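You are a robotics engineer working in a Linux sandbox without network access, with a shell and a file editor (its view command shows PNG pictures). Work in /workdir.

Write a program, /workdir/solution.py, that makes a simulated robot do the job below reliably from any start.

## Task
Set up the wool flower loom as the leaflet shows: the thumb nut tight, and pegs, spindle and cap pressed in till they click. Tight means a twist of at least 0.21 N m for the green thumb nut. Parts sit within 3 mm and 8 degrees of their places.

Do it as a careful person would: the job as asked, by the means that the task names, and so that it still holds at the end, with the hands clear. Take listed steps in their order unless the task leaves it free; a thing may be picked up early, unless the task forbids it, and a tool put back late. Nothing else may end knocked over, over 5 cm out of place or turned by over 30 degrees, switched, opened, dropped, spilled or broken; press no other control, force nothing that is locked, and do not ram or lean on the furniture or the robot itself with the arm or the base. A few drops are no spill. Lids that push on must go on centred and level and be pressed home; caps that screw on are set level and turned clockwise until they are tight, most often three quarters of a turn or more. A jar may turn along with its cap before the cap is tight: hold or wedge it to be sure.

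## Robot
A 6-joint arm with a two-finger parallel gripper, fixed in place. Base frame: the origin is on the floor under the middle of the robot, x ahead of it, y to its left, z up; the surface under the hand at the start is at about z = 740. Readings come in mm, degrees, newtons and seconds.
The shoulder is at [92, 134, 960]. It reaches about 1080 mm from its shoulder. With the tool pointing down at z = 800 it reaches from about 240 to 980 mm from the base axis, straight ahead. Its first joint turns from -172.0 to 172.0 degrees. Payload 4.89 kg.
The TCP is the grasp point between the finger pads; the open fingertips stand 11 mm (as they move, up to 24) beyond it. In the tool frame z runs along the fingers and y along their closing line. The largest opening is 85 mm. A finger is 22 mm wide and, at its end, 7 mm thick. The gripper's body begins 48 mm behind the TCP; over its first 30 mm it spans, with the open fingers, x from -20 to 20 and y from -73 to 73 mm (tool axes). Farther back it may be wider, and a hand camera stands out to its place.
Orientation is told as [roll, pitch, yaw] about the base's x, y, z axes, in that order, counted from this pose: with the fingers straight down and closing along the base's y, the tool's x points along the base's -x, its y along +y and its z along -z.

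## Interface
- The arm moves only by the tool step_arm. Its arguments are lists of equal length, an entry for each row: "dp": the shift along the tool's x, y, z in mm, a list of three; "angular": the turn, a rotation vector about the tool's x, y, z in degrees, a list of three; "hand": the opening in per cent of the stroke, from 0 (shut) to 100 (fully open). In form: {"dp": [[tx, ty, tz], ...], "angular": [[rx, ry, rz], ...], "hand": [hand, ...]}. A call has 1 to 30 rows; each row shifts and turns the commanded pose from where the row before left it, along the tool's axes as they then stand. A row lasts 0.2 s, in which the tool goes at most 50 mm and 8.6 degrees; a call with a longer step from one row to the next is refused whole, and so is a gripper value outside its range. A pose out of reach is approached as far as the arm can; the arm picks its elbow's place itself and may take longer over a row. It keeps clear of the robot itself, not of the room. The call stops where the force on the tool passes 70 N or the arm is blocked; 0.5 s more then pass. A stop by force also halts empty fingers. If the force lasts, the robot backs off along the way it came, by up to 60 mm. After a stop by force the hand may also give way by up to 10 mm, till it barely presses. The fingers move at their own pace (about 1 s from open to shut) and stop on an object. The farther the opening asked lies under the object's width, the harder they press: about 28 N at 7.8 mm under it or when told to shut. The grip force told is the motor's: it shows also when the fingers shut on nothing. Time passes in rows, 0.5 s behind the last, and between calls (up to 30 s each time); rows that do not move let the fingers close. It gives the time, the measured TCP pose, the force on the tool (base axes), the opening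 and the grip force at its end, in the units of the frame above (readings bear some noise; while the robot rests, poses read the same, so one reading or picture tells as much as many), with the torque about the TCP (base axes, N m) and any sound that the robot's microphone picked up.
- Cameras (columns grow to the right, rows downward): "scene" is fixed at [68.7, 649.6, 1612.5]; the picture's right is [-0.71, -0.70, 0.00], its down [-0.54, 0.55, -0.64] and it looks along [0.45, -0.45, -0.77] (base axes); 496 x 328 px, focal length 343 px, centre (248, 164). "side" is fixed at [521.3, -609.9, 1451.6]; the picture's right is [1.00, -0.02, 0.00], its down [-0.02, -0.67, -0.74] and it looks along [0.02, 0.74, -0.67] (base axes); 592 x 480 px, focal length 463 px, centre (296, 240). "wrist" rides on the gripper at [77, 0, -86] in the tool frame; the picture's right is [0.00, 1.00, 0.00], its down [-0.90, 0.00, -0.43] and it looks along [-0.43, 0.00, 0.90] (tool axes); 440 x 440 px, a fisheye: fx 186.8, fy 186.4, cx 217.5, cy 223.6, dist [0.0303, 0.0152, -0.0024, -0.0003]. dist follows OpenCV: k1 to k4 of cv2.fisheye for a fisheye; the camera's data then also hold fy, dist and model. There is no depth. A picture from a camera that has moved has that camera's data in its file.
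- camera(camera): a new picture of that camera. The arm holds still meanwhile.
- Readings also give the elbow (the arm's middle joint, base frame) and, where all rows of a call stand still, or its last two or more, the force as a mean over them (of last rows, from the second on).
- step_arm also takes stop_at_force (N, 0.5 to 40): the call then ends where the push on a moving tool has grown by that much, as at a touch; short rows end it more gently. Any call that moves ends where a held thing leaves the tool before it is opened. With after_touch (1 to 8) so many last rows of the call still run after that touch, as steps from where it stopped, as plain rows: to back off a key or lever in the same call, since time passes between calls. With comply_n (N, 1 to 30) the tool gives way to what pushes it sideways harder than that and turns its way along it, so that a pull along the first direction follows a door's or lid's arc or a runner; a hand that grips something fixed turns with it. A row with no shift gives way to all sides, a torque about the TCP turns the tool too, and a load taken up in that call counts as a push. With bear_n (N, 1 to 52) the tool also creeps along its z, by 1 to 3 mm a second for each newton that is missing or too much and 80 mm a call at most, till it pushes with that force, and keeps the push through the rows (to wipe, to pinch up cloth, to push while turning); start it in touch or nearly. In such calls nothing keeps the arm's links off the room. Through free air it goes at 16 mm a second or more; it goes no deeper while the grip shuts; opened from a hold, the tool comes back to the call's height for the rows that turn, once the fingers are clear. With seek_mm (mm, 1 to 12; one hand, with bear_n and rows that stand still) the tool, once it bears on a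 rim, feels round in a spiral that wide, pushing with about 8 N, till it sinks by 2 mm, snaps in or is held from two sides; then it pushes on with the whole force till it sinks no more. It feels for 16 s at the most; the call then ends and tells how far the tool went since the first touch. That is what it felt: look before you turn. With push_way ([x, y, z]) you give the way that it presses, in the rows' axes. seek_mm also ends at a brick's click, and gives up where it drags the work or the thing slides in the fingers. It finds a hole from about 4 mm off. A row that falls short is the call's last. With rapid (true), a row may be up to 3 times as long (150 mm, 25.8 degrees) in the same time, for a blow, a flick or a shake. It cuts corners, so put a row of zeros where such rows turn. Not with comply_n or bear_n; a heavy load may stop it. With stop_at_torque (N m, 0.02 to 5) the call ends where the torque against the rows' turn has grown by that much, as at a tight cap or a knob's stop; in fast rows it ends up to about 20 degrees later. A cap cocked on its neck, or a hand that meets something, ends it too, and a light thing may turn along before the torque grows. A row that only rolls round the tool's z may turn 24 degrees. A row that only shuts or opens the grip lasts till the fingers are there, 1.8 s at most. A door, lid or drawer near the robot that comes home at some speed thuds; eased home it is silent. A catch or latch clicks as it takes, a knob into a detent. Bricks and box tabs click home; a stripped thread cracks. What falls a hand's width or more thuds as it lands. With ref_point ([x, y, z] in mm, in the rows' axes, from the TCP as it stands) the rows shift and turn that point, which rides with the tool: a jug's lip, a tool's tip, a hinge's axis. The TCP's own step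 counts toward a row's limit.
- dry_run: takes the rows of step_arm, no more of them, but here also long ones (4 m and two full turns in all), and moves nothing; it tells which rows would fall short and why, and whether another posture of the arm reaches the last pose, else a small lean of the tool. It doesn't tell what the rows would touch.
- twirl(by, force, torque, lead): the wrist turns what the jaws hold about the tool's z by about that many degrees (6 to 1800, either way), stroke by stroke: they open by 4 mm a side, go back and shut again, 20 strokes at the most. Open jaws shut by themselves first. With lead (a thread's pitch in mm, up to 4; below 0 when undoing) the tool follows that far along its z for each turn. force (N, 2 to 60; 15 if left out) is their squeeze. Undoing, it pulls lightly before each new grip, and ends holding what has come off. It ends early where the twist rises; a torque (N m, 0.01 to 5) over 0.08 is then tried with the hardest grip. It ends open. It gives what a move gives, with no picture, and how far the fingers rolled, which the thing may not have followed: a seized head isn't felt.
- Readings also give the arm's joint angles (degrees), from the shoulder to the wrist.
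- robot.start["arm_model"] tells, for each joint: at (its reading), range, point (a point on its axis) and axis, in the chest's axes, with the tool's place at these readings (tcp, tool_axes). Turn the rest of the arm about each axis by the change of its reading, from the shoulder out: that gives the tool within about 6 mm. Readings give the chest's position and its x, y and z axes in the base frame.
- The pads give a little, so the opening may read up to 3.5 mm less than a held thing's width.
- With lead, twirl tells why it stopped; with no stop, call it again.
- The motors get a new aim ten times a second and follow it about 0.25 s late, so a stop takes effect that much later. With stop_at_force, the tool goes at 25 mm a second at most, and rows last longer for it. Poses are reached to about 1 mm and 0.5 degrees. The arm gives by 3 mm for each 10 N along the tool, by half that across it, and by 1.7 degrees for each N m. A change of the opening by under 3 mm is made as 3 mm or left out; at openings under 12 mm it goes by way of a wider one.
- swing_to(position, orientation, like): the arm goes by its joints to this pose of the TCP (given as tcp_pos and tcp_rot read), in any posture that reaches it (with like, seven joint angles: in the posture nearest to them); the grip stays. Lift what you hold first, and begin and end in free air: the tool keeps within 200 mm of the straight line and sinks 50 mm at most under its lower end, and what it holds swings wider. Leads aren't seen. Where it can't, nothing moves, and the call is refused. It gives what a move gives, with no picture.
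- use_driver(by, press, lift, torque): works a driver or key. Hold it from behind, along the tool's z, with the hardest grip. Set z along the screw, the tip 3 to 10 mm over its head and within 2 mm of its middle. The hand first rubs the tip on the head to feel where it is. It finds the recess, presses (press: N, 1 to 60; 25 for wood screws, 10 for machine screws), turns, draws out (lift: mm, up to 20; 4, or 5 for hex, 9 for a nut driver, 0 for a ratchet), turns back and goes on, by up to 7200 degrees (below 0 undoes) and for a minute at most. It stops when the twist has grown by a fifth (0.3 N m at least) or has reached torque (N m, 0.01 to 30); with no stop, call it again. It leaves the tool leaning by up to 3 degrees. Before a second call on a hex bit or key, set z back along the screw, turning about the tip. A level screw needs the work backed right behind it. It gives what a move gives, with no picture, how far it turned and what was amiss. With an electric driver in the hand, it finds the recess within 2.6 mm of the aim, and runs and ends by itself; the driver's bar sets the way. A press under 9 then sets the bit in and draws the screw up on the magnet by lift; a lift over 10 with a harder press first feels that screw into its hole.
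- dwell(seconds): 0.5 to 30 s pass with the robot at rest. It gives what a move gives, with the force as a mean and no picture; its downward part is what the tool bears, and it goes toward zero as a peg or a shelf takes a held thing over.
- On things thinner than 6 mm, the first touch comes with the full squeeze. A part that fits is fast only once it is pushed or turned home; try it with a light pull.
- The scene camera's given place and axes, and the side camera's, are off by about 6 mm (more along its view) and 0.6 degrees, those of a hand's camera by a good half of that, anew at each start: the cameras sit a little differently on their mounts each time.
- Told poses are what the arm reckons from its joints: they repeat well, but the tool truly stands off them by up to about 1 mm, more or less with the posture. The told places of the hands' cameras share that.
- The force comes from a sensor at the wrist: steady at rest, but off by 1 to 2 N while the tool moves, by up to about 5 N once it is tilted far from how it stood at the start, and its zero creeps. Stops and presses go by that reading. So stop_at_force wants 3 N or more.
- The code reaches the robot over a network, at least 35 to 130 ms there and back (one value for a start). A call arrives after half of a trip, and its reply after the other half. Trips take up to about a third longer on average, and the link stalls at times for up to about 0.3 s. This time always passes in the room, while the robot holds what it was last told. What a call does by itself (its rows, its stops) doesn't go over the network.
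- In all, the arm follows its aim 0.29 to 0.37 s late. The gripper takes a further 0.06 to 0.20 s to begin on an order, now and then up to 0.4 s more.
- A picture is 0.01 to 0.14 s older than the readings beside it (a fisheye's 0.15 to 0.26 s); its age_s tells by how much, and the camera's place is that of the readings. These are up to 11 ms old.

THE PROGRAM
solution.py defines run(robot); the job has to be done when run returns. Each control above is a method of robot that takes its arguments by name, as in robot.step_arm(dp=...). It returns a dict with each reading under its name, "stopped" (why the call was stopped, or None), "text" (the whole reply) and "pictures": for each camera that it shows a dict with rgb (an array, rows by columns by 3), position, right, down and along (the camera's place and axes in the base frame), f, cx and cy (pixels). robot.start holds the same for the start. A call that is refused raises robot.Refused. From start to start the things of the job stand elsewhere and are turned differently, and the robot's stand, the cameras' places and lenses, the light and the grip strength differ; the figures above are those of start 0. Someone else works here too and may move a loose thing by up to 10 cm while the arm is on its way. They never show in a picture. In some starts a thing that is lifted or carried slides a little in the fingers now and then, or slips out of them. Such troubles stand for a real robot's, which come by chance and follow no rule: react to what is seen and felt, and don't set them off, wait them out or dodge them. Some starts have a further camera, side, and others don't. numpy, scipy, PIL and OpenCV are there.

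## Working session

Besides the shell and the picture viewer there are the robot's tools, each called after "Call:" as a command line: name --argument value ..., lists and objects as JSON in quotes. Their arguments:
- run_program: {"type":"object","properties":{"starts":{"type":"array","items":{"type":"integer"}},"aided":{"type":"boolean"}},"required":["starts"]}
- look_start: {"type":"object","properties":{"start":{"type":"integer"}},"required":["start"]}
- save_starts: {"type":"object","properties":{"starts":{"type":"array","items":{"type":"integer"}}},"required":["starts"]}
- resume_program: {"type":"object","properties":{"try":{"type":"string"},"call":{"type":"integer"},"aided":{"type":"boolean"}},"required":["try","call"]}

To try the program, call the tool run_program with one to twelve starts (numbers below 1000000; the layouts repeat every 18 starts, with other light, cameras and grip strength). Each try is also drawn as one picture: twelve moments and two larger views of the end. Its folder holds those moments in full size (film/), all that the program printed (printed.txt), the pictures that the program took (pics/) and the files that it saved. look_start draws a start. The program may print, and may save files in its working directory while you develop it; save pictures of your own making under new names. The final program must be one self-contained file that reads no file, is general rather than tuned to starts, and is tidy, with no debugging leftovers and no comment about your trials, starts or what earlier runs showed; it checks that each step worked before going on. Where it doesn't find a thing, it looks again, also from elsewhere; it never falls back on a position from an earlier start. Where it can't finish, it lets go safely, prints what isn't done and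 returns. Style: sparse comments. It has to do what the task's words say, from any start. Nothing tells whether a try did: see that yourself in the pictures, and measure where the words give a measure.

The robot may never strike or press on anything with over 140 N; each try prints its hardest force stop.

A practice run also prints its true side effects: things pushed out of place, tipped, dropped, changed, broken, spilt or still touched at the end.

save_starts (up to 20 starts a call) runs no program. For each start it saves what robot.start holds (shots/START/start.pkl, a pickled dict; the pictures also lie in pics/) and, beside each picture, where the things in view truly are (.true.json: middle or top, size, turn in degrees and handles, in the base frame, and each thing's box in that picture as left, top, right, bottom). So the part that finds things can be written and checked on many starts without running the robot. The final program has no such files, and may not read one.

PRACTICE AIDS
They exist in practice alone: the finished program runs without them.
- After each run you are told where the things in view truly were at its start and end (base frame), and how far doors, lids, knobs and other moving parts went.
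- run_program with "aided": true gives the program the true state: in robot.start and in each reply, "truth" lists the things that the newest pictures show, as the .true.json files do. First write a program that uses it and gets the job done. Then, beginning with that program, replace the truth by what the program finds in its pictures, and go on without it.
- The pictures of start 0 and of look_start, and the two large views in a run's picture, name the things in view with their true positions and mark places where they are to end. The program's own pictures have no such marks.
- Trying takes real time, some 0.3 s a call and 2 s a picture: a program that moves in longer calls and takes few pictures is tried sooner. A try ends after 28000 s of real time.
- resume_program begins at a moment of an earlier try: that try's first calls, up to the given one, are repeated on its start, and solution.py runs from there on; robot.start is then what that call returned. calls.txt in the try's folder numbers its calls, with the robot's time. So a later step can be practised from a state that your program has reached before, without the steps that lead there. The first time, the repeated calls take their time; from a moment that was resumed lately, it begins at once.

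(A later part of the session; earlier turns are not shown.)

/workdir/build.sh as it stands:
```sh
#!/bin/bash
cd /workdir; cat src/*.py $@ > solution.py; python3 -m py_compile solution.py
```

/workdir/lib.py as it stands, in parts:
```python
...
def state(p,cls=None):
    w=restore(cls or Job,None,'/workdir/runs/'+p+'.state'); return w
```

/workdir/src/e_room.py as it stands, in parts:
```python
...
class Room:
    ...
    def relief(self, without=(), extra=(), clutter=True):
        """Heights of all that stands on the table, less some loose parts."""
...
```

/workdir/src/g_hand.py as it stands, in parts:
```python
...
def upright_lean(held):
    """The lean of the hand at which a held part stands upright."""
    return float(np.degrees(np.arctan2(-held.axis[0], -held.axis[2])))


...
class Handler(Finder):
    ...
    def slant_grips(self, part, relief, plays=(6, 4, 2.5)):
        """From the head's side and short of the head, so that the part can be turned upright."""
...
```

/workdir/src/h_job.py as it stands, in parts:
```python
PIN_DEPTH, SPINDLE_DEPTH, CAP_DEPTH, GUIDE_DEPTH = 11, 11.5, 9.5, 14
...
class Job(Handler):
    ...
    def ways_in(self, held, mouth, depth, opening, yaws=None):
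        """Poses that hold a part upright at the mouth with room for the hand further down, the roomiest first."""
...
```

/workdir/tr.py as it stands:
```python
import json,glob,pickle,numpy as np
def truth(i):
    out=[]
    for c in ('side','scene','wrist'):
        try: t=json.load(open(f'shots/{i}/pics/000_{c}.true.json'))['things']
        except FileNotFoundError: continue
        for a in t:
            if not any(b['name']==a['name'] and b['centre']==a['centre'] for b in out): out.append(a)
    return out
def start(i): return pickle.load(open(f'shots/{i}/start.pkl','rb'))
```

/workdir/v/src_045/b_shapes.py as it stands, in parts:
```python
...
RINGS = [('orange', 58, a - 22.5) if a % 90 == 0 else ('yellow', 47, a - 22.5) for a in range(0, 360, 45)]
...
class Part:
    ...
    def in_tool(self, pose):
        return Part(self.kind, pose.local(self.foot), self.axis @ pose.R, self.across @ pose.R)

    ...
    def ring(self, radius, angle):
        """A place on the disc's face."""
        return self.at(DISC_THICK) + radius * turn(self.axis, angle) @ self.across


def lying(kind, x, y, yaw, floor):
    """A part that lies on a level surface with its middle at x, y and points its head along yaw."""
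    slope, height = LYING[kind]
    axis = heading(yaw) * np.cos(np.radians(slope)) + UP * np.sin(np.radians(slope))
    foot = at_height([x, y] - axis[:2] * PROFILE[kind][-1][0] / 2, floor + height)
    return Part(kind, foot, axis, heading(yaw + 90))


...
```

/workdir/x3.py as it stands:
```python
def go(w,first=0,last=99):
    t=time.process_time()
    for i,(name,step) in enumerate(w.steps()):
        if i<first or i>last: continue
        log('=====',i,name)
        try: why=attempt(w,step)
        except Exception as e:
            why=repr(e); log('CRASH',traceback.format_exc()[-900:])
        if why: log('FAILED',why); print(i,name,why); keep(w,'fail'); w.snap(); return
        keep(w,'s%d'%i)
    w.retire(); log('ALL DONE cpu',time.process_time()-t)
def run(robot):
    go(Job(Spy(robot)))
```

Call:
run_program --starts '[147,148,149,150,151,152,153,154,155,156,157,158]'

```text
start 147: the program ran to its end; ended at 1253 s after 497 calls; force stops 0; side effects: none; picture: runs/046_start147/film.png
truly, at the start (base frame, mm): white petal disc middle [680.0, 561.0, 755.0], turned -173.0 degrees; orange wool bobbin middle [655.0, 738.0, 770.0], turned -140.0 degrees; blue yarn guide middle [637.0, -10.0, 782.0], turned -90.0 degrees; green thumb nut middle [456.0, 657.0, 748.0], turned -123.0 degrees; orange loom peg middle [621.0, -178.0, 747.0], turned 122.0 degrees; orange loom peg middle [465.0, 358.0, 747.0], turned -147.0 degrees; orange loom peg middle [662.0, -60.0, 747.0], turned -54.0 degrees; orange loom peg middle [714.0, -2.0, 747.0], turned 40.0 degrees; yellow loom peg middle [460.0, 154.0, 747.0], turned 105.0 degrees; yellow loom peg middle [482.0, 8.0, 747.0], turned 43.0 degrees; yellow loom peg middle [698.0, 294.0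, 747.0], turned -17.0 degrees; yellow loom peg middle [700.0, -81.0, 747.0], turned 57.0 degrees; wooden spindle middle [469.0, 272.0, 750.0], turned 89.0 degrees; red spindle cap middle [418.0, -65.0, 750.0], turned 95.0 degrees
truly, at the end (base frame, mm): white petal disc middle [605.0, 355.0, 777.0], turned -90.0 degrees; orange wool bobbin middle [629.0, 195.0, 797.0], turned -171.0 degrees; blue yarn guide middle [560.0, 245.0, 782.0], turned -90.0 degrees; green thumb nut middle [605.0, 355.0, 800.0], turned -166.0 degrees; orange loom peg middle [663.0, 356.0, 793.0], turned -35.0 degrees; orange loom peg middle [606.0, 297.0, 793.0], turned -99.0 degrees; orange loom peg middle [547.0, 355.0, 793.0], turned 141.0 degrees; orange loom peg middle [605.0, 413.0, 793.0], turned 87.0 degrees; yellow loom peg middle [572.0, 388.0, 785.0], turned 101.0 degrees; yellow loom peg middle [572.0, 322.0, 785.0], turned -78.0 degrees; yellow loom peg middle [639.0, 322.0, 785.0], turned 23.0 degrees; yellow loom peg middle [638.0, 389.0, 785.0], turned 71.0 degrees; wooden spindle middle [630.0, 195.0, 794.0], turned 119.0 degrees; red spindle cap middle [630.0, 195.0, 839.0], turned -103.0 degrees; peg block middle [595.0, 32.0, 750.0], turned -90.0 degrees; leaflet middle [925.0, 287.0, 873.0], turned -82.0 degrees
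The loom is set up.

start 148: the program ran to its end; ended at 1130 s after 464 calls; force stops 0; side effects: none; picture: runs/046_start148/film.png
truly, at the start (base frame, mm): white petal disc middle [614.0, 579.0, 755.0], turned 3.0 degrees; orange wool bobbin middle [840.0, 542.0, 770.0], turned -59.0 degrees; blue yarn guide middle [737.0, -10.0, 782.0], turned -90.0 degrees; green thumb nut middle [845.0, 459.0, 748.0], turned -49.0 degrees; orange loom peg middle [641.0, 143.0, 747.0], turned 180.0 degrees; orange loom peg middle [580.0, 132.0, 747.0], turned -148.0 degrees; orange loom peg middle [620.0, -111.0, 747.0], turned 139.0 degrees; orange loom peg middle [801.0, 223.0, 747.0], turned 9.0 degrees; yellow loom peg middle [784.0, -97.0, 747.0], turned 140.0 degrees; yellow loom peg middle [585.0, 46.0, 747.0], turned 179.0 degrees; yellow loom peg middle [581.0, 327.0, 747.0], turned 69.0 degrees; yellow loom peg middle [810.0, 57.0, 747.0], turned -103.0 degrees; wooden spindle middle [557.0, 222.0, 750.0], turned -101.0 degrees; red spindle cap middle [701.0, -226.0, 750.0], turned -38.0 degrees; peg block middle [695.0, 32.0, 750.0], turned -90.0 degrees
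truly, at the end (base frame, mm): white petal disc middle [705.0, 355.0, 777.0], turned -90.0 degrees; orange wool bobbin middle [730.0, 195.0, 797.0], turned -77.0 degrees; blue yarn guide middle [660.0, 245.0, 782.0], turned -90.0 degrees; green thumb nut middle [705.0, 355.0, 800.0], turned -9.0 degrees; orange loom peg middle [705.0, 297.0, 793.0], turned -96.0 degrees; orange loom peg middle [763.0, 355.0, 793.0], turned -66.0 degrees; orange loom peg middle [647.0, 355.0, 793.0], turned 149.0 degrees; orange loom peg middle [706.0, 413.0, 793.0], turned 89.0 degrees; yellow loom peg middle [739.0, 388.0, 785.0], turned 113.0 degrees; yellow loom peg middle [672.0, 322.0, 785.0], turned -104.0 degrees; yellow loom peg middle [738.0, 322.0, 785.0], turned -60.0 degrees; yellow loom peg middle [672.0, 389.0, 785.0], turned 101.0 degrees; wooden spindle middle [730.0, 195.0, 794.0], turned -63.0 degrees; red spindle cap middle [730.0, 195.0, 839.0], turned -5.0 degrees; peg block middle [695.0, 32.0, 750.0], turned -90.0 degrees; leaflet middle [1019.0, 229.0, 873.0], turned -78.0 degrees
The loom is set up.

start 149: the program ran to its end; ended at 1273 s after 502 calls; force stops 0; side effects: none; picture: runs/046_start149/film.png
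truly, at the start (base frame, mm): white petal disc middle [802.0, 575.0, 755.0], turned 59.0 degrees; orange wool bobbin middle [506.0, 691.0, 770.0], turned 73.0 degrees; blue yarn guide middle [687.0, -60.0, 782.0], turned -90.0 degrees; green thumb nut middle [489.0, 415.0, 748.0], turned 140.0 degrees; orange loom peg middle [749.0, 276.0, 747.0], turned 92.0 degrees; orange loom peg middle [567.0, -114.0, 747.0], turned -16.0 degrees; orange loom peg middle [773.0, 138.0, 747.0], turned 112.0 degrees; orange loom peg middle [697.0, -117.0, 747.0], turned -72.0 degrees; yellow loom peg middle [716.0, 9.0, 747.0], turned -167.0 degrees; yellow loom peg middle [558.0, -71.0, 747.0], turned 153.0 degrees; yellow loom peg middle [582.0, -238.0, 747.0], turned 172.0 degrees; yellow loom peg middle [770.0, 15.0, 747.0], turned -51.0 degrees; wooden spindle middle [538.0, 134.0, 750.0], turned 118.0 degrees; red spindle cap middle [684.0, -166.0, 750.0], turned -167.0 degrees; peg block middle [645.0, -18.0, 750.0], turned -90.0 degrees
truly, at the end (base frame, mm): white petal disc middle [655.0, 305.0, 777.0], turned -90.0 degrees; orange wool bobbin middle [681.0, 145.0, 797.0], turned 31.0 degrees; blue yarn guide middle [610.0, 195.0, 782.0], turned -90.0 degrees; green thumb nut middle [655.0, 305.0, 800.0], turned 104.0 degrees; orange loom peg middle [713.0, 305.0, 793.0], turned -16.0 degrees; orange loom peg middle [655.0, 247.0, 793.0], turned -57.0 degrees; orange loom peg middle [655.0, 363.0, 793.0], turned 90.0 degrees; orange loom peg middle [597.0, 305.0, 793.0], turned 146.0 degrees; yellow loom peg middle [688.0, 339.0, 785.0], turned 66.0 degrees; yellow loom peg middle [621.0, 338.0, 785.0], turned 105.0 degrees; yellow loom peg middle [622.0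, 272.0, 785.0], turned -107.0 degrees; yellow loom peg middle [688.0, 272.0, 785.0], turned -71.0 degrees; wooden spindle middle [680.0, 145.0, 794.0], turned 20.0 degrees; red spindle cap middle [680.0, 145.0, 839.0], turned -141.0 degrees; peg block middle [645.0, -18.0, 750.0], turned -90.0 degrees; leaflet middle [951.0, 243.0, 873.0], turned -91.0 degrees
The loom is set up.

start 150: the program ran to its end; ended at 1370 s after 550 calls; force stops 0; side effects: none; picture: runs/046_start150/film.png
truly, at the start (base frame, mm): white petal disc middle [578.0, 511.0, 755.0], turned 147.0 degrees; orange wool bobbin middle [841.0, 582.0, 770.0], turned -45.0 degrees; blue yarn guide middle [687.0, -60.0, 782.0], turned -90.0 degrees; green thumb nut middle [866.0, 653.0, 748.0], turned 150.0 degrees; orange loom peg middle [780.0, 279.0, 747.0], turned -130.0 degrees; orange loom peg middle [719.0, -26.0, 747.0], turned -102.0 degrees; orange loom peg middle [633.0, -223.0, 747.0], turned -135.0 degrees; orange loom peg middle [647.0, -124.0, 747.0], turned 55.0 degrees; yellow loom peg middle [567.0, 188.0, 747.0], turned 14.0 degrees; yellow loom peg middle [558.0, 135.0, 747.0], turned -137.0 degrees; yellow loom peg middle [742.0, -136.0, 747.0], turned -33.0 degrees; yellow loom peg middle [543.0, -11.0, 747.0], turned -98.0 degrees; wooden spindle middle [801.0, 111.0, 750.0], turned -96.0 degrees; red spindle cap middle [770.0, -62.0, 750.0], turned -72.0 degrees; peg block middle [645.0, -18.0, 750.0], turned -90.0 degrees
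truly, at the end (base frame, mm): white petal disc middle [655.0, 305.0, 777.0], turned -91.0 degrees; orange wool bobbin middle [680.0, 145.0, 797.0], turned -67.0 degrees; blue yarn guide middle [610.0, 195.0, 782.0], turned -90.0 degrees; green thumb nut middle [655.0, 305.0, 800.0], turned 123.0 degrees; orange loom peg middle [598.0, 306.0, 793.0], turned 166.0 degrees; orange loom peg middle [655.0, 247.0, 793.0], turned -30.0 degrees; orange loom peg middle [656.0, 363.0, 793.0], turned 133.0 degrees; orange loom peg middle [713.0, 305.0, 793.0], turned -17.0 degrees; yellow loom peg middle [622.0, 339.0, 785.0], turned 78.0 degrees; yellow loom peg middle [689.0, 338.0, 785.0], turned 42.0 degrees; yellow loom peg middle [688.0, 272.0, 785.0], turned 12.0 degrees; yellow loom peg middle [622.0, 272.0, 785.0], turned -108.0 degrees; wooden spindle middle [680.0, 145.0, 794.0], turned 1.0 degrees; red spindle cap middle [680.0, 145.0, 839.0], turned -56.0 degrees; peg block middle [645.0, -18.0, 750.0], turned -90.0 degrees; leaflet middle [980.0, 269.0, 873.0], turned -86.0 degrees
The loom is set up.

start 151: the program ran to its end; ended at 1226 s after 471 calls; force stops 0; side effects: none; picture: runs/046_start151/film.png
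truly, at the start (base frame, mm): white petal disc middle [705.0, 631.0, 755.0], turned 157.0 degrees; orange wool bobbin middle [465.0, 809.0, 770.0], turned 31.0 degrees; blue yarn guide middle [586.0, 1.0, 782.0], turned -121.0 degrees; green thumb nut middle [397.0, 614.0, 748.0], turned -165.0 degrees; orange loom peg middle [544.0, 291.0, 747.0], turned 85.0 degrees; orange loom peg middle [533.0, 378.0, 747.0], turned 89.0 degrees; orange loom peg middle [798.0, 123.0, 747.0], turned 122.0 degrees; orange loom peg middle [788.0, 16.0, 747.0], turned -84.0 degrees; yellow loom peg middle [759.0, -9.0, 747.0], turned 57.0 degrees; yellow loom peg middle [698.0, 193.0, 747.0], turned 61.0 degrees; yellow loom peg middle [546.0, 352.0, 747.0], turned 168.0 degrees; yellow loom peg middle [558.0, -118.0, 747.0], turned -116.0 degrees; wooden spindle middle [774.0, 427.0, 750.0], turned -108.0 degrees; red spindle cap middle [825.0, -122.0, 750.0], turned 120.0 degrees
truly, at the end (base frame, mm): white petal disc middle [655.0, 405.0, 777.0], turned -90.0 degrees; orange wool bobbin middle [679.0, 245.0, 797.0], turned -10.0 degrees; blue yarn guide middle [610.0, 295.0, 782.0], turned -90.0 degrees; green thumb nut middle [655.0, 405.0, 800.0], turned 150.0 degrees; orange loom peg middle [655.0, 347.0, 793.0], turned -64.0 degrees; orange loom peg middle [598.0, 405.0, 793.0], turned 163.0 degrees; orange loom peg middle [713.0, 405.0, 793.0], turned -30.0 degrees; orange loom peg middle [656.0, 463.0, 793.0], turned 94.0 degrees; yellow loom peg middle [622.0, 439.0, 785.0], turned 88.0 degrees; yellow loom peg middle [689.0, 372.0, 785.0], turned -20.0 degrees; yellow loom peg middle [689.0, 438.0, 785.0], turned -21.0 degrees; yellow loom peg middle [622.0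, 372.0, 785.0], turned -114.0 degrees; wooden spindle middle [680.0, 245.0, 794.0], turned 1.0 degrees; red spindle cap middle [680.0, 245.0, 839.0], turned 128.0 degrees; peg block middle [571.0, 59.0, 750.0], turned -121.0 degrees; leaflet middle [965.0, 393.0, 873.0], turned -83.0 degrees
The loom is set up.

start 152: the program ran to its end; ended at 3961 s after 1987 calls; force stops 0; side effects: none; picture: runs/046_start152/film.png
truly, at the start (base frame, mm): white petal disc middle [470.0, 353.0, 755.0], turned 64.0 degrees; orange wool bobbin middle [654.0, 373.0, 770.0], turned 58.0 degrees; blue yarn guide middle [712.0, -131.0, 782.0], turned -86.0 degrees; green thumb nut middle [739.0, 435.0, 748.0], turned 142.0 degrees; orange loom peg middle [785.0, -98.0, 747.0], turned -14.0 degrees; orange loom peg middle [540.0, -33.0, 747.0], turned -42.0 degrees; orange loom peg middle [536.0, -241.0, 747.0], turned 139.0 degrees; orange loom peg middle [756.0, 153.0, 747.0], turned 153.0 degrees; yellow loom peg middle [582.0, -226.0, 747.0], turned -67.0 degrees; yellow loom peg middle [525.0, -140.0, 747.0], turned -54.0 degrees; yellow loom peg middle [533.0, 167.0, 747.0], turned -168.0 degrees; yellow loom peg middle [805.0, -29.0, 747.0], turned -1.0 degrees; wooden spindle middle [784.0, 67.0, 750.0], turned -87.0 degrees; red spindle cap middle [672.0, -330.0, 750.0], turned -105.0 degrees
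truly, at the end (base frame, mm): white petal disc middle [655.0, 255.0, 777.0], turned -91.0 degrees; orange wool bobbin middle [654.0, 373.0, 770.0], turned 58.0 degrees; blue yarn guide middle [712.0, -131.0, 782.0], turned -86.0 degrees; green thumb nut middle [655.0, 255.0, 800.0], turned 122.0 degrees; orange loom peg middle [655.0, 197.0, 793.0], turned -47.0 degrees; orange loom peg middle [713.0, 255.0, 793.0], turned -28.0 degrees; orange loom peg middle [536.0, -241.0, 747.0], turned 139.0 degrees; orange loom peg middle [800.0, 160.0, 747.0], turned -166.0 degrees; yellow loom peg middle [622.0, 223.0, 785.0], turned -90.0 degrees; yellow loom peg middle [622.0, 289.0, 785.0], turned 132.0 degrees; yellow loom peg middle [688.0, 222.0, 785.0], turned -32.0 degrees; yellow loom peg middle [689.0, 288.0, 785.0], turned -16.0 degrees; wooden spindle middle [784.0, 67.0, 750.0], turned -87.0 degrees; red spindle cap middle [672.0, -330.0, 750.0], turned -105.0 degrees; leaflet middle [968.0, 228.0, 873.0], turned -97.0 degrees; peg block middle [667.0, -93.0, 750.0], turned -86.0 degrees
Stopped because the orange could not be taken. Not done: an orange peg, an orange peg, the spindle, the bobbin, the cap, the guide.

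start 153: the program ran to its end; ended at 1246 s after 493 calls; force stops 0; side effects: none; picture: runs/046_start153/film.png
truly, at the start (base frame, mm): white petal disc middle [481.0, 584.0, 755.0], turned 146.0 degrees; orange wool bobbin middle [682.0, 696.0, 770.0], turned -145.0 degrees; blue yarn guide middle [637.0, -10.0, 782.0], turned -90.0 degrees; green thumb nut middle [590.0, 781.0, 748.0], turned -165.0 degrees; orange loom peg middle [599.0, -122.0, 747.0], turned -150.0 degrees; orange loom peg middle [466.0, 224.0, 747.0], turned 66.0 degrees; orange loom peg middle [483.0, 100.0, 747.0], turned -21.0 degrees; orange loom peg middle [514.0, 169.0, 747.0], turned 4.0 degrees; yellow loom peg middle [721.0, 8.0, 747.0], turned -100.0 degrees; yellow loom peg middle [696.0, -69.0, 747.0], turned -28.0 degrees; yellow loom peg middle [679.0, 40.0, 747.0], turned -10.0 degrees; yellow loom peg middle [675.0, -126.0, 747.0], turned -140.0 degrees; wooden spindle middle [461.0, -54.0, 750.0], turned -78.0 degrees; red spindle cap middle [515.0, -129.0, 750.0], turned -167.0 degrees
truly, at the end (base frame, mm): white petal disc middle [605.0, 355.0, 777.0], turned -90.0 degrees; orange wool bobbin middle [630.0, 196.0, 797.0], turned -173.0 degrees; blue yarn guide middle [560.0, 245.0, 782.0], turned -90.0 degrees; green thumb nut middle [605.0, 355.0, 800.0], turned 147.0 degrees; orange loom peg middle [605.0, 297.0, 793.0], turned -59.0 degrees; orange loom peg middle [663.0, 355.0, 793.0], turned -49.0 degrees; orange loom peg middle [547.0, 355.0, 793.0], turned 152.0 degrees; orange loom peg middle [605.0, 413.0, 793.0], turned 64.0 degrees; yellow loom peg middle [572.0, 322.0, 785.0], turned -79.0 degrees; yellow loom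 peg middle [638.0, 322.0, 785.0], turned -99.0 degrees; yellow loom peg middle [572.0, 388.0, 785.0], turned 126.0 degrees; yellow loom peg middle [638.0, 388.0, 785.0], turned 71.0 degrees; wooden spindle middle [630.0, 195.0, 794.0], turned 64.0 degrees; red spindle cap middle [630.0, 195.0, 839.0], turned -136.0 degrees; peg block middle [595.0, 32.0, 750.0], turned -90.0 degrees; leaflet middle [896.0, 313.0, 873.0], turned -100.0 degrees
The loom is set up.

start 154: the program ran to its end; ended at 1210 s after 480 calls; force stops 0; side effects: none; picture: runs/046_start154/film.png
truly, at the start (base frame, mm): white petal disc middle [869.0, 472.0, 755.0], turned 160.0 degrees; orange wool bobbin middle [677.0, 468.0, 770.0], turned -134.0 degrees; blue yarn guide middle [779.0, -74.0, 782.0], turned -88.0 degrees; green thumb nut middle [787.0, 735.0, 748.0], turned 137.0 degrees; orange loom peg middle [661.0, -159.0, 747.0], turned -25.0 degrees; orange loom peg middle [608.0, 197.0, 747.0], turned -154.0 degrees; orange loom peg middle [729.0, 62.0, 747.0], turned -100.0 degrees; orange loom peg middle [825.0, 40.0, 747.0], turned 33.0 degrees; yellow loom peg middle [660.0, 4.0, 747.0], turned 144.0 degrees; yellow loom peg middle [642.0, 255.0, 747.0], turned 89.0 degrees; yellow loom peg middle [788.0, -197.0, 747.0], turned -166.0 degrees; yellow loom peg middle [857.0, -53.0, 747.0], turned 99.0 degrees; wooden spindle middle [566.0, 97.0, 750.0], turned -81.0 degrees; red spindle cap middle [750.0, -174.0, 750.0], turned 1.0 degrees
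truly, at the end (base frame, mm): white petal disc middle [755.0, 305.0, 777.0], turned -89.0 degrees; orange wool bobbin middle [780.0, 145.0, 797.0], turned -158.0 degrees; blue yarn guide middle [710.0, 195.0, 782.0], turned -90.0 degrees; green thumb nut middle [755.0, 305.0, 800.0], turned 98.0 degrees; orange loom peg middle [697.0, 305.0, 793.0], turned 159.0 degrees; orange loom peg middle [813.0, 306.0, 793.0], turned -76.0 degrees; orange loom peg middle [756.0, 247.0, 793.0], turned -51.0 degrees; orange loom peg middle [755.0, 363.0, 793.0], turned 106.0 degrees; yellow loom peg middle [722.0, 338.0, 785.0], turned 99.0 degrees; yellow loom peg middle [722.0, 271.0, 785.0], turned -94.0 degrees; yellow loom peg middle [789.0, 272.0, 785.0], turned -85.0 degrees; yellow loom peg middle [788.0, 339.0, 785.0], turned 94.0 degrees; wooden spindle middle [780.0, 145.0, 794.0], turned -60.0 degrees; red spindle cap middle [780.0, 145.0, 839.0], turned 13.0 degrees; peg block middle [735.0, -33.0, 750.0], turned -88.0 degrees; leaflet middle [1054.0, 139.0, 873.0], turned -102.0 degrees
The loom is set up.

start 155: the program ran to its end; ended at 1224 s after 508 calls; force stops 0; side effects: none; picture: runs/046_start155/film.png
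truly, at the start (base frame, mm): white petal disc middle [480.0, 514.0, 755.0], turned -29.0 degrees; orange wool bobbin middle [737.0, 763.0, 770.0], turned 80.0 degrees; blue yarn guide middle [687.0, 40.0, 782.0], turned -90.0 degrees; green thumb nut middle [590.0, 670.0, 748.0], turned 121.0 degrees; orange loom peg middle [604.0, 181.0, 747.0], turned -21.0 degrees; orange loom peg middle [669.0, 186.0, 747.0], turned 97.0 degrees; orange loom peg middle [759.0, 223.0, 747.0], turned 2.0 degrees; orange loom peg middle [578.0, -125.0, 747.0], turned 127.0 degrees; yellow loom peg middle [756.0, 113.0, 747.0], turned -52.0 degrees; yellow loom peg middle [664.0, -86.0, 747.0], turned 148.0 degrees; yellow loom peg middle [698.0, -16.0, 747.0], turned -73.0 degrees; yellow loom peg middle [515.0, 334.0, 747.0], turned -96.0 degrees; wooden spindle middle [754.0, 358.0, 750.0], turned -170.0 degrees; red spindle cap middle [833.0, -66.0, 750.0], turned -104.0 degrees
truly, at the end (base frame, mm): white petal disc middle [655.0, 405.0, 777.0], turned -90.0 degrees; orange wool bobbin middle [680.0, 245.0, 797.0], turned 54.0 degrees; blue yarn guide middle [610.0, 295.0, 782.0], turned -90.0 degrees; green thumb nut middle [655.0, 405.0, 800.0], turned 72.0 degrees; orange loom peg middle [713.0, 405.0, 793.0], turned -30.0 degrees; orange loom peg middle [655.0, 347.0, 793.0], turned -61.0 degrees; orange loom peg middle [597.0, 406.0, 793.0], turned 145.0 degrees; orange loom peg middle [655.0, 464.0, 793.0], turned 116.0 degrees; yellow loom peg middle [622.0, 372.0, 785.0], turned -134.0 degrees; yellow loom peg middle [688.0, 438.0, 785.0], turned 114.0 degrees; yellow loom peg middle [688.0, 372.0, 785.0], turned -43.0 degrees; yellow loom peg middle [622.0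, 439.0, 785.0], turned 108.0 degrees; wooden spindle middle [680.0, 245.0, 794.0], turned 2.0 degrees; red spindle cap middle [680.0, 245.0, 839.0], turned -100.0 degrees; peg block middle [645.0, 82.0, 750.0], turned -90.0 degrees; leaflet middle [955.0, 325.0, 873.0], turned -77.0 degrees
The loom is set up.

start 156: the program ran to its end; ended at 1339 s after 522 calls; force stops 0; side effects: none; picture: runs/046_start156/film.png
truly, at the start (base frame, mm): white petal disc middle [475.0, 488.0, 755.0], turned -114.0 degrees; orange wool bobbin middle [611.0, 676.0, 770.0], turned 144.0 degrees; blue yarn guide middle [689.0, -37.0, 782.0], turned -92.0 degrees; green thumb nut middle [680.0, 546.0, 748.0], turned -141.0 degrees; orange loom peg middle [524.0, 39.0, 747.0], turned 86.0 degrees; orange loom peg middle [572.0, -73.0, 747.0], turned 92.0 degrees; orange loom peg middle [551.0, 170.0, 747.0], turned -143.0 degrees; orange loom peg middle [728.0, -5.0, 747.0], turned 173.0 degrees; yellow loom peg middle [507.0, 233.0, 747.0], turned -53.0 degrees; yellow loom peg middle [592.0, -180.0, 747.0], turned -167.0 degrees; yellow loom peg middle [589.0, -253.0, 747.0], turned -165.0 degrees; yellow loom peg middle [721.0, -167.0, 747.0], turned -138.0 degrees; wooden spindle middle [640.0, -145.0, 750.0], turned -127.0 degrees; red spindle cap middle [663.0, -242.0, 750.0], turned 75.0 degrees; peg block middle [648.0, 6.0, 750.0], turned -92.0 degrees
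truly, at the end (base frame, mm): white petal disc middle [655.0, 305.0, 777.0], turned -90.0 degrees; orange wool bobbin middle [680.0, 145.0, 797.0], turned 109.0 degrees; blue yarn guide middle [610.0, 195.0, 782.0], turned -89.0 degrees; green thumb nut middle [655.0, 305.0, 800.0], turned -167.0 degrees; orange loom peg middle [713.0, 306.0, 793.0], turned -43.0 degrees; orange loom peg middle [655.0, 363.0, 793.0], turned 68.0 degrees; orange loom peg middle [656.0, 247.0, 793.0], turned -81.0 degrees; orange loom peg middle [597.0, 305.0, 793.0], turned -169.0 degrees; yellow loom peg middle [688.0, 339.0, 785.0], turned 110.0 degrees; yellow loom peg middle [622.0, 339.0, 785.0], turned 88.0 degrees; yellow loom peg middle [622.0, 272.0, 785.0], turned -129.0 degrees; yellow loom peg middle [689.0, 272.0, 785.0], turned -18.0 degrees; wooden spindle middle [680.0, 145.0, 794.0], turned 1.0 degrees; red spindle cap middle [680.0, 145.0, 839.0], turned -170.0 degrees; peg block middle [648.0, 6.0, 750.0], turned -92.0 degrees; leaflet middle [971.0, 175.0, 873.0], turned -85.0 degrees
The loom is set up.

start 157: the program ran to its end; ended at 1196 s after 462 calls; force stops 0; side effects: none; picture: runs/046_start157/film.png
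truly, at the start (base frame, mm): white petal disc middle [558.0, 399.0, 755.0], turned 116.0 degrees; orange wool bobbin middle [713.0, 299.0, 770.0], turned -136.0 degrees; blue yarn guide middle [637.0, -160.0, 782.0], turned -90.0 degrees; green thumb nut middle [802.0, 593.0, 748.0], turned 166.0 degrees; orange loom peg middle [742.0, -141.0, 747.0], turned 77.0 degrees; orange loom peg middle [480.0, 204.0, 747.0], turned 145.0 degrees; orange loom peg middle [556.0, -16.0, 747.0], turned -100.0 degrees; orange loom peg middle [747.0, -66.0, 747.0], turned -4.0 degrees; yellow loom peg middle [528.0, -281.0, 747.0], turned -28.0 degrees; yellow loom peg middle [509.0, 134.0, 747.0], turned -124.0 degrees; yellow loom peg middle [470.0, 88.0, 747.0], turned 160.0 degrees; yellow loom peg middle [477.0, -135.0, 747.0], turned -71.0 degrees; wooden spindle middle [749.0, 76.0, 750.0], turned 4.0 degrees; red spindle cap middle [630.0, -276.0, 750.0], turned -1.0 degrees
truly, at the end (base frame, mm): white petal disc middle [605.0, 205.0, 777.0], turned -89.0 degrees; orange wool bobbin middle [630.0, 44.0, 797.0], turned -155.0 degrees; blue yarn guide middle [560.0, 95.0, 782.0], turned -89.0 degrees; green thumb nut middle [605.0, 205.0, 800.0], turned 130.0 degrees; orange loom peg middle [604.0, 263.0, 793.0], turned 73.0 degrees; orange loom peg middle [605.0, 147.0, 793.0], turned -78.0 degrees; orange loom peg middle [663.0, 206.0, 793.0], turned 19.0 degrees; orange loom peg middle [546.0, 205.0, 793.0], turned 174.0 degrees; yellow loom peg middle [571.0, 238.0, 785.0], turned 84.0 degrees; yellow loom peg middle [638.0, 172.0, 785.0], turned -17.0 degrees; yellow loom peg middle [638.0, 239.0, 785.0], turned -58.0 degrees; yellow loom peg middle [572.0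, 172.0, 785.0], turned -105.0 degrees; wooden spindle middle [630.0, 45.0, 794.0], turned 36.0 degrees; red spindle cap middle [630.0, 45.0, 839.0], turned 27.0 degrees; peg block middle [595.0, -118.0, 750.0], turned -90.0 degrees; leaflet middle [932.0, 109.0, 873.0], turned -102.0 degrees
The loom is set up.

start 158: the program ran to its end; ended at 1253 s after 477 calls; force stops 0; side effects: none; picture: runs/046_start158/film.png
truly, at the start (base frame, mm): white petal disc middle [439.0, 475.0, 755.0], turned -151.0 degrees; orange wool bobbin middle [666.0, 684.0, 770.0], turned 89.0 degrees; blue yarn guide middle [724.0, 23.0, 782.0], turned -81.0 degrees; green thumb nut middle [657.0, 754.0, 748.0], turned -25.0 degrees; orange loom peg middle [776.0, 346.0, 747.0], turned 55.0 degrees; orange loom peg middle [678.0, -172.0, 747.0], turned 172.0 degrees; orange loom peg middle [512.0, -38.0, 747.0], turned 175.0 degrees; orange loom peg middle [530.0, 44.0, 747.0], turned -150.0 degrees; yellow loom peg middle [772.0, 261.0, 747.0], turned 49.0 degrees; yellow loom peg middle [754.0, 63.0, 747.0], turned 69.0 degrees; yellow loom peg middle [685.0, -93.0, 747.0], turned 14.0 degrees; yellow loom peg middle [589.0, 101.0, 747.0], turned -32.0 degrees; wooden spindle middle [518.0, 272.0, 750.0], turned -121.0 degrees; red spindle cap middle [789.0, -138.0, 750.0], turned 152.0 degrees
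truly, at the end (base frame, mm): white petal disc middle [655.0, 355.0, 777.0], turned -90.0 degrees; orange wool bobbin middle [679.0, 195.0, 797.0], turned 59.0 degrees; blue yarn guide middle [610.0, 245.0, 782.0], turned -90.0 degrees; green thumb nut middle [655.0, 355.0, 800.0], turned -103.0 degrees; orange loom peg middle [598.0, 356.0, 793.0], turned -168.0 degrees; orange loom peg middle [713.0, 355.0, 793.0], turned -46.0 degrees; orange loom peg middle [656.0, 413.0, 793.0], turned 81.0 degrees; orange loom peg middle [655.0, 297.0, 793.0], turned -59.0 degrees; yellow loom peg middle [688.0, 322.0, 785.0], turned -35.0 degrees; yellow loom peg middle [622.0, 322.0, 785.0], turned -82.0 degrees; yellow loom peg middle [689.0, 388.0, 785.0], turned 77.0 degrees; yellow loom peg middle [622.0, 389.0, 785.0], turned 84.0 degrees; wooden spindle middle [680.0, 195.0, 794.0], turned 48.0 degrees; red spindle cap middle [680.0, 195.0, 839.0], turned 178.0 degrees; peg block middle [676.0, 58.0, 750.0], turned -81.0 degrees; leaflet middle [951.0, 209.0, 873.0], turned -81.0 degrees
The loom is set up.
```

View /workdir/runs/046_start152/film.png

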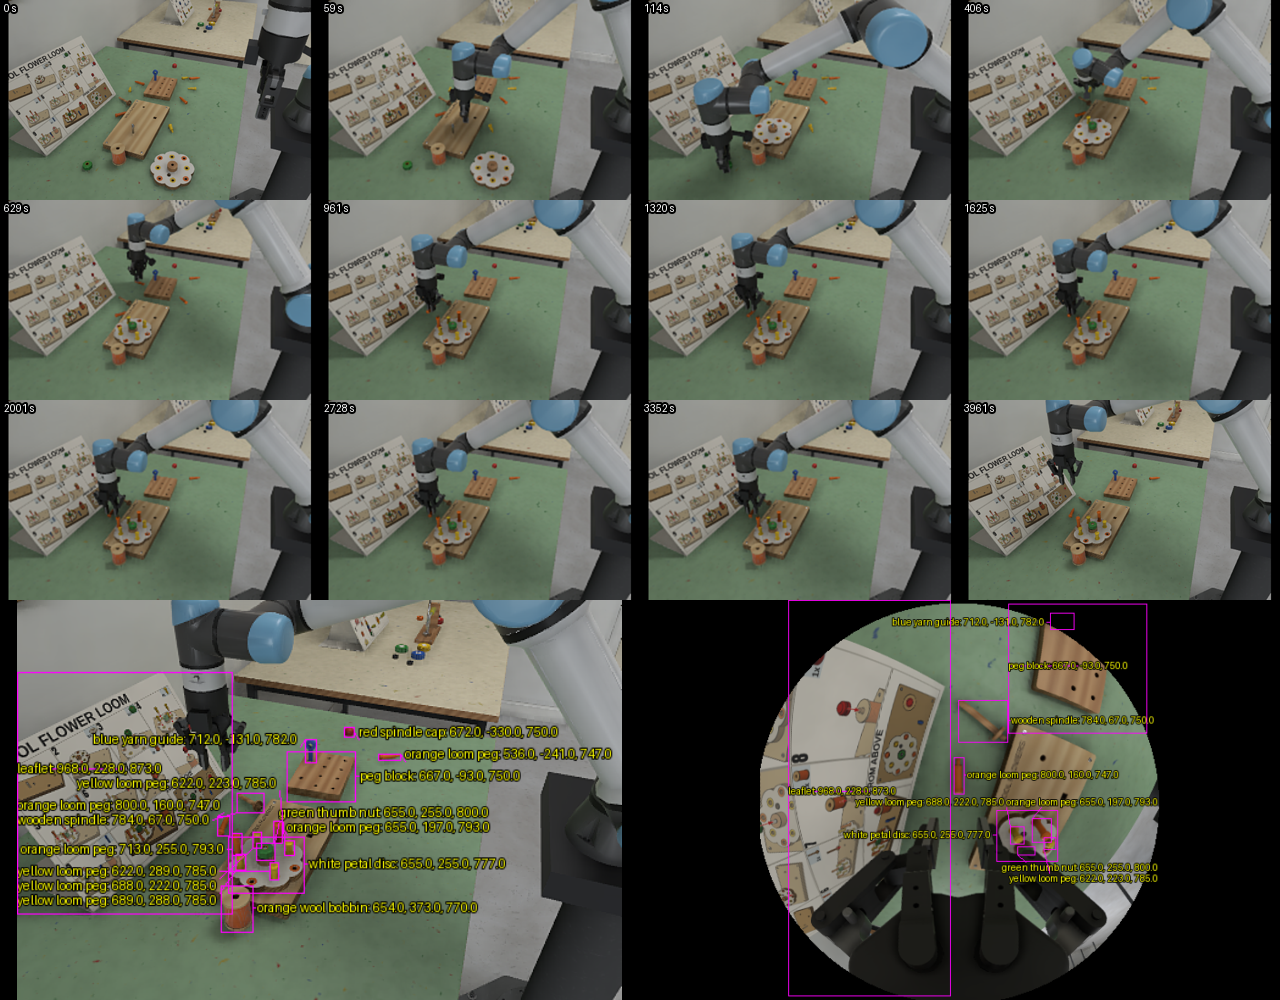

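```bash
cd /workdir && cp solution.py v/clean_046.py && ls runs/046_start152 runs/046_start152/pics | head -20; ls runs/046_start152/pics | wc -l; sed -n 300,360p runs/046_start152/calls.txt | cut -c1-170; ./build.sh dbg.py x3.py
```

```text
runs/046_start152:
calls.txt
film
film.png
pics
printed.txt
solution.py

runs/046_start152/pics:
000_scene.json
000_scene.png
000_side.json
000_side.png
000_wrist.json
000_wrist.png
002_wrist.json
002_wrist.png
005_wrist.json
005_wrist.png
007_wrist.json
536
300 792.5 s step_arm
301 793.8 s step_arm
302 796.1 s step_arm
303 796.3 s camera
304 800.1 s step_arm
305 800.2 s camera
306 802.7 s step_arm
307 803.8 s step_arm
308 805.2 s step_arm
309 807.5 s step_arm
310 808.8 s step_arm
311 809.9 s step_arm
312 811.6 s step_arm
313 813.7 s step_arm
314 816.7 s step_arm
315 821.8 s step_arm
316 823.5 s step_arm
317 825.2 s step_arm
318 828.4 s step_arm
319 828.5 s camera
320 832.5 s step_arm
321 832.6 s camera
322 834.7 s step_arm
323 835.8 s step_arm
324 836.9 s step_arm
325 839.2 s step_arm
326 840.5 s step_arm
327 842.2 s step_arm
328 844.1 s step_arm
329 845.6 s step_arm
330 850.5 s step_arm
331 852.2 s step_arm
332 853.9 s step_arm
333 857.1 s step_arm
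334 857.2 s camera
335 861.1 s step_arm
336 861.2 s camera
337 863.4 s step_arm
338 864.5 s step_arm
339 865.6 s step_arm
340 867.7 s step_arm
341 869.0 s step_arm
342 870.1 s step_arm
343 872.2 s step_arm
344 874.1 s step_arm
345 875.5 s step_arm
346 880.6 s step_arm
347 882.3 s step_arm
348 884.0 s step_arm
349 887.2 s step_arm
350 887.2 s camera
351 891.2 s step_arm
352 891.3 s camera
353 893.4 s step_arm
354 894.5 s step_arm
355 895.6 s step_arm
356 897.9 s step_arm
357 899.2 s step_arm
358 900.9 s step_arm
359 902.8 s step_arm
360 904.2 s step_arm
```

Call:
run_program --starts '[152]'

```text
start 152: the program ran to its end; ended at 3665 s after 1974 calls; force stops 0; side effects: none; picture: runs/047_start152/film.png
truly, at the start (base frame, mm): white petal disc middle [470.0, 353.0, 755.0], turned 64.0 degrees; orange wool bobbin middle [654.0, 373.0, 770.0], turned 58.0 degrees; blue yarn guide middle [712.0, -131.0, 782.0], turned -86.0 degrees; green thumb nut middle [739.0, 435.0, 748.0], turned 142.0 degrees; orange loom peg middle [785.0, -98.0, 747.0], turned -14.0 degrees; orange loom peg middle [540.0, -33.0, 747.0], turned -42.0 degrees; orange loom peg middle [536.0, -241.0, 747.0], turned 139.0 degrees; orange loom peg middle [756.0, 153.0, 747.0], turned 153.0 degrees; yellow loom peg middle [582.0, -226.0, 747.0], turned -67.0 degrees; yellow loom peg middle [525.0, -140.0, 747.0], turned -54.0 degrees; yellow loom peg middle [533.0, 167.0, 747.0], turned -168.0 degrees; yellow loom peg middle [805.0, -29.0, 747.0], turned -1.0 degrees; wooden spindle middle [784.0, 67.0, 750.0], turned -87.0 degrees; red spindle cap middle [672.0, -330.0, 750.0], turned -105.0 degrees
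truly, at the end (base frame, mm): white petal disc middle [655.0, 255.0, 777.0], turned -90.0 degrees; orange wool bobbin middle [689.0, 447.0, 770.0], turned 56.0 degrees; blue yarn guide middle [712.0, -131.0, 782.0], turned -86.0 degrees; green thumb nut middle [655.0, 255.0, 800.0], turned 125.0 degrees; orange loom peg middle [714.0, 255.0, 793.0], turned -98.0 degrees; orange loom peg middle [540.0, -40.0, 747.0], turned 175.0 degrees; orange loom peg middle [655.0, 197.0, 793.0], turned -79.0 degrees; orange loom peg middle [756.0, 153.0, 747.0], turned 153.0 degrees; yellow loom peg middle [622.0, 289.0, 785.0], turned 156.0 degrees; yellow loom peg middle [622.0, 222.0, 785.0], turned -113.0 degrees; yellow loom peg middle [688.0, 222.0, 785.0], turned -32.0 degrees; yellow loom peg middle [689.0, 288.0, 785.0], turned -16.0 degrees; wooden spindle middle [784.0, 67.0, 750.0], turned -87.0 degrees; red spindle cap middle [672.0, -330.0, 750.0], turned -105.0 degrees; peg block middle [667.0, -93.0, 750.0], turned -86.0 degrees
9 an orange peg the orange could not be taken
```

```bash
cd /workdir && awk '/===== 9/{f=1} f' runs/047_start152/log.txt | head -70 | cut -c1-220; grep -c . runs/047_start152/log.txt
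```

```text
[285] ===== 9 an orange peg
[287] snap 40 look
[287] found orange 0.91 [539.84, -32.12, 138.39] 0.99 740.4
[287] fetch ('orange', [561.12, -51.02, 745.84], [-0.747, 0.663, 0.05], -131.6) False None (0.0, 0.0, 24.0, 12.0)
[289] snap 41 descend
[289] still orange [0.0, 0.0] 0.22
[293] touch [-0.01, 0.15, -1.95]
[295] gripped orange 12.0 11.9 22.6 [0.09, 0.25, -1.05]
[302] snap 42 look
[302] found orange 0.86 [542.9, -38.93, 107.56] 0.98 740.4
[302] fetch ('orange', [551.49, -66.06, 745.84], [-0.301, 0.952, 0.05], -162.4) False None (0.0, 0.0, 24.0, 12.0)
[304] snap 43 descend
[304] still orange [0.0, 0.0] 0.58
[308] touch [0.15, 0.7, -2.15]
[311] gripped orange 12.0 11.6 23.0 [-0.65, 0.2, -0.95]
[318] snap 44 look
[318] found orange 0.84 [540.96, -39.6, 107.52] 0.98 740.4
[318] fetch ('orange', [549.53, -66.74, 745.84], [-0.301, 0.952, 0.05], -162.5) False None (0.0, 0.0, 24.0, 12.0)
[320] snap 45 descend
[320] still orange [0.0, 0.0] 0.59
[324] touch [0.79, 0.37, -2.05]
[326] gripped orange 12.0 11.6 23.1 [-0.11, -0.03, -1.15]
[333] snap 46 look
[333] found orange 0.82 [540.47, -40.1, 107.22] 0.98 740.4
[333] fetch ('orange', [548.9, -67.29, 745.84], [-0.296, 0.954, 0.05], -162.8) False None (0.0, 0.0, 24.0, 12.0)
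[335] snap 47 descend
[335] still orange [0.0, 0.0] 0.57
[338] touch [0.18, -0.13, -2.05]
[340] gripped orange 12.0 11.6 23.0 [0.08, -0.13, -1.15]
[347] snap 48 look
[347] found orange 0.83 [540.79, -39.67, 107.06] 0.98 740.4
[347] fetch ('orange', [549.14, -66.88, 745.84], [-0.293, 0.955, 0.05], -162.9) False None (-0.0, 0.0, 24.0, 12.0)
[349] snap 49 descend
[349] still orange [0.0, 0.0] 0.58
[352] touch [-0.23, 0.05, -2.05]
[354] gripped orange 12.0 11.6 22.8 [-0.23, 0.05, -1.15]
[361] snap 50 look
[361] found orange 0.81 [540.47, -39.91, 106.88] 0.98 740.4
[361] fetch ('orange', [548.73, -67.14, 745.84], [-0.29, 0.956, 0.05], -163.1) False None (0.0, 0.0, 24.0, 12.0)
[363] snap 51 descend
[363] still orange [0.0, 0.0] 0.56
[367] touch [-0.52, 0.58, -1.95]
[370] gripped orange 12.0 11.6 23.0 [0.78, -0.02, -0.95]
[377] snap 52 look
[377] found orange 0.8 [540.33, -39.82, 106.54] 0.98 740.4
[377] fetch ('orange', [548.44, -67.11, 745.84], [-0.284, 0.957, 0.05], -163.5) False None (0.0, 0.0, 24.0, 12.0)
[379] snap 53 descend
[379] still orange [0.0, 0.0] 0.58
[383] touch [0.12, 0.3, -2.05]
[385] gripped orange 12.0 11.6 22.6 [-0.08, 0.4, -0.85]
[392] snap 54 look
[392] found orange 0.8 [540.06, -40.08, 106.36] 0.98 740.4
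[392] fetch ('orange', [548.07, -67.39, 745.84], [-0.281, 0.958, 0.05], -163.6) False None (0.0, 0.0, 24.0, 12.0)
[394] snap 55 descend
[394] still orange [0.0, 0.0] 0.59
[398] touch [0.7, -0.04, -1.95]
[401] gripped orange 12.0 11.6 23.2 [0.5, -0.04, -1.05]
[408] snap 56 look
[408] found orange 0.78 [540.18, -40.32, 106.19] 0.98 740.4
[408] fetch ('orange', [548.12, -67.66, 745.84], [-0.278, 0.959, 0.05], -163.8) False None (0.0, 0.0, 24.0, 12.0)
[410] snap 57 descend
[410] still orange [0.0, 0.0] 0.6
[413] touch [-0.52, 0.0, -1.85]
[416] gripped orange 12.0 11.6 22.9 [0.38, 0.6, -0.95]
[423] snap 58 look
[423] found orange 0.78 [540.31, -39.72, 106.18] 0.98 740.4
[423] fetch ('orange', [548.24, -67.05, 745.84], [-0.278, 0.959, 0.05], -163.8) False None (0.0, 0.0, 24.0, 12.0)
[425] snap 59 descend
[425] still orange [-0.5, -0.5] 0.57
[429] touch [-0.15, -0.2, -1.75]
943
```

```bash
cd /workdir && cat lib.py | head -60; cat > t11.py <<'EOF'
from lib import *
w=state('047_start152','s8')
room=w.room
print({k:p.foot for k,p in room.big.items()}, room.base, room.leaflet)
part=lying('orange',540,-40,107,room.table)
rel=room.relief([part])
print('slant',[ (g.opening) for g in w.slant_grips(part,rel)])
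g=next(w.slant_grips(part,rel))
held=part.in_tool(g.pose)
print('lean',upright_lean(held))
for c,r,a in RINGS:
    if c=='orange':
        mouth=room.fitted[0].ring(r,a)
        ways=list(w.ways_in(held,mouth,PIN_DEPTH,22))
        print(mouth.round(), len(ways), sorted({round(p.yaw) for p in ways}))
b=room.big.pop('bobbin')
for c,r,a in RINGS:
    if c=='orange':
        mouth=room.fitted[0].ring(r,a)
        ways=list(w.ways_in(held,mouth,PIN_DEPTH,22))
        print('no bobbin',mouth.round(), len(ways), sorted({round(p.yaw) for p in ways}))
EOF
python3 t11.py
```

```text
import glob
for _f in sorted(glob.glob('/workdir/src/*.py')): exec(compile(open(_f).read(),_f,'exec'))
exec(open('/workdir/dv.py').read())
from tr import *
np.set_printoptions(precision=2,suppress=True,linewidth=160)
import sys
exec(open('/workdir/dbg.py').read().replace("Worker.snap=snap",""))
def log(*a): print(*[_f(x) for x in a])
def state(p,cls=None):
    w=restore(cls or Job,None,'/workdir/runs/'+p+'.state'); return wTraceback (most recent call last):
  File "/workdir/t11.py", line 2, in <module>
    w=state('047_start152','s8')
  File "/workdir/lib.py", line 10, in state
    w=restore(cls or Job,None,'/workdir/runs/'+p+'.state'); return w
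  File "<string>", line 41, in restore
    binary_file = GzipFile(filename, gz_mode, compresslevel)
    fileobj = self.myfileobj = builtins.open(filename, mode or 'rb')
                               ~~~~~~~~~~~~~^^^^^^^^^^^^^^^^^^^^^^^^
FileNotFoundError: [Errno 2] No such file or directory: '/workdir/runs/047_start152.state'
```

```bash
cd /workdir && sed -i "s#state('047_start152','s8')#state('047_start152/s8')#" t11.py && python3 t11.py
```

```text
{'bobbin': array([652.5, 370. , 740.4]), 'guide': array([ 710. , -132.5,  748.4])} [655.07 200.73 762.4   -0.03] [875.  240.  740.4  -8. ]
slant []Traceback (most recent call last):
  File "/workdir/t11.py", line 8, in <module>
    g=next(w.slant_grips(part,rel))
StopIteration
```

```bash
cd /workdir && sed -i "s#^rel=room.relief(\[part\])#room.remove(lying('orange',539.84,-32.12,138.4,room.table)); rel=room.relief([part])#" t11.py && python3 t11.py
```

```text
{'bobbin': array([652.5, 370. , 740.4]), 'guide': array([ 710. , -132.5,  748.4])} [655.07 200.73 762.4   -0.03] [875.  240.  740.4  -8. ]
slant [25, 21, 18.0]
lean -50.00000000000001
[655. 197. 776.] 13 [-153, -143, -133, -123, -103, -93, -83, -73, -63, -53, -43, -33, -23]
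[713. 255. 776.] 4 [-60, -50, -40, 60]
[655. 313. 776.] 0 []
[597. 255. 776.] 24 [-147, -137, -127, -117, 113, 123, 133, 143, 153, 163, 173]
no bobbin [655. 197. 776.] 13 [-153, -143, -133, -123, -103, -93, -83, -73, -63, -53, -43, -33, -23]
no bobbin [713. 255. 776.] 4 [-60, -50, -40, 60]
no bobbin [655. 313. 776.] 29 [46, 56, 66, 76, 86, 96, 106, 116, 126, 136, 146, 156]
no bobbin [597. 255. 776.] 24 [-147, -137, -127, -117, 113, 123, 133, 143, 153, 163, 173]
```

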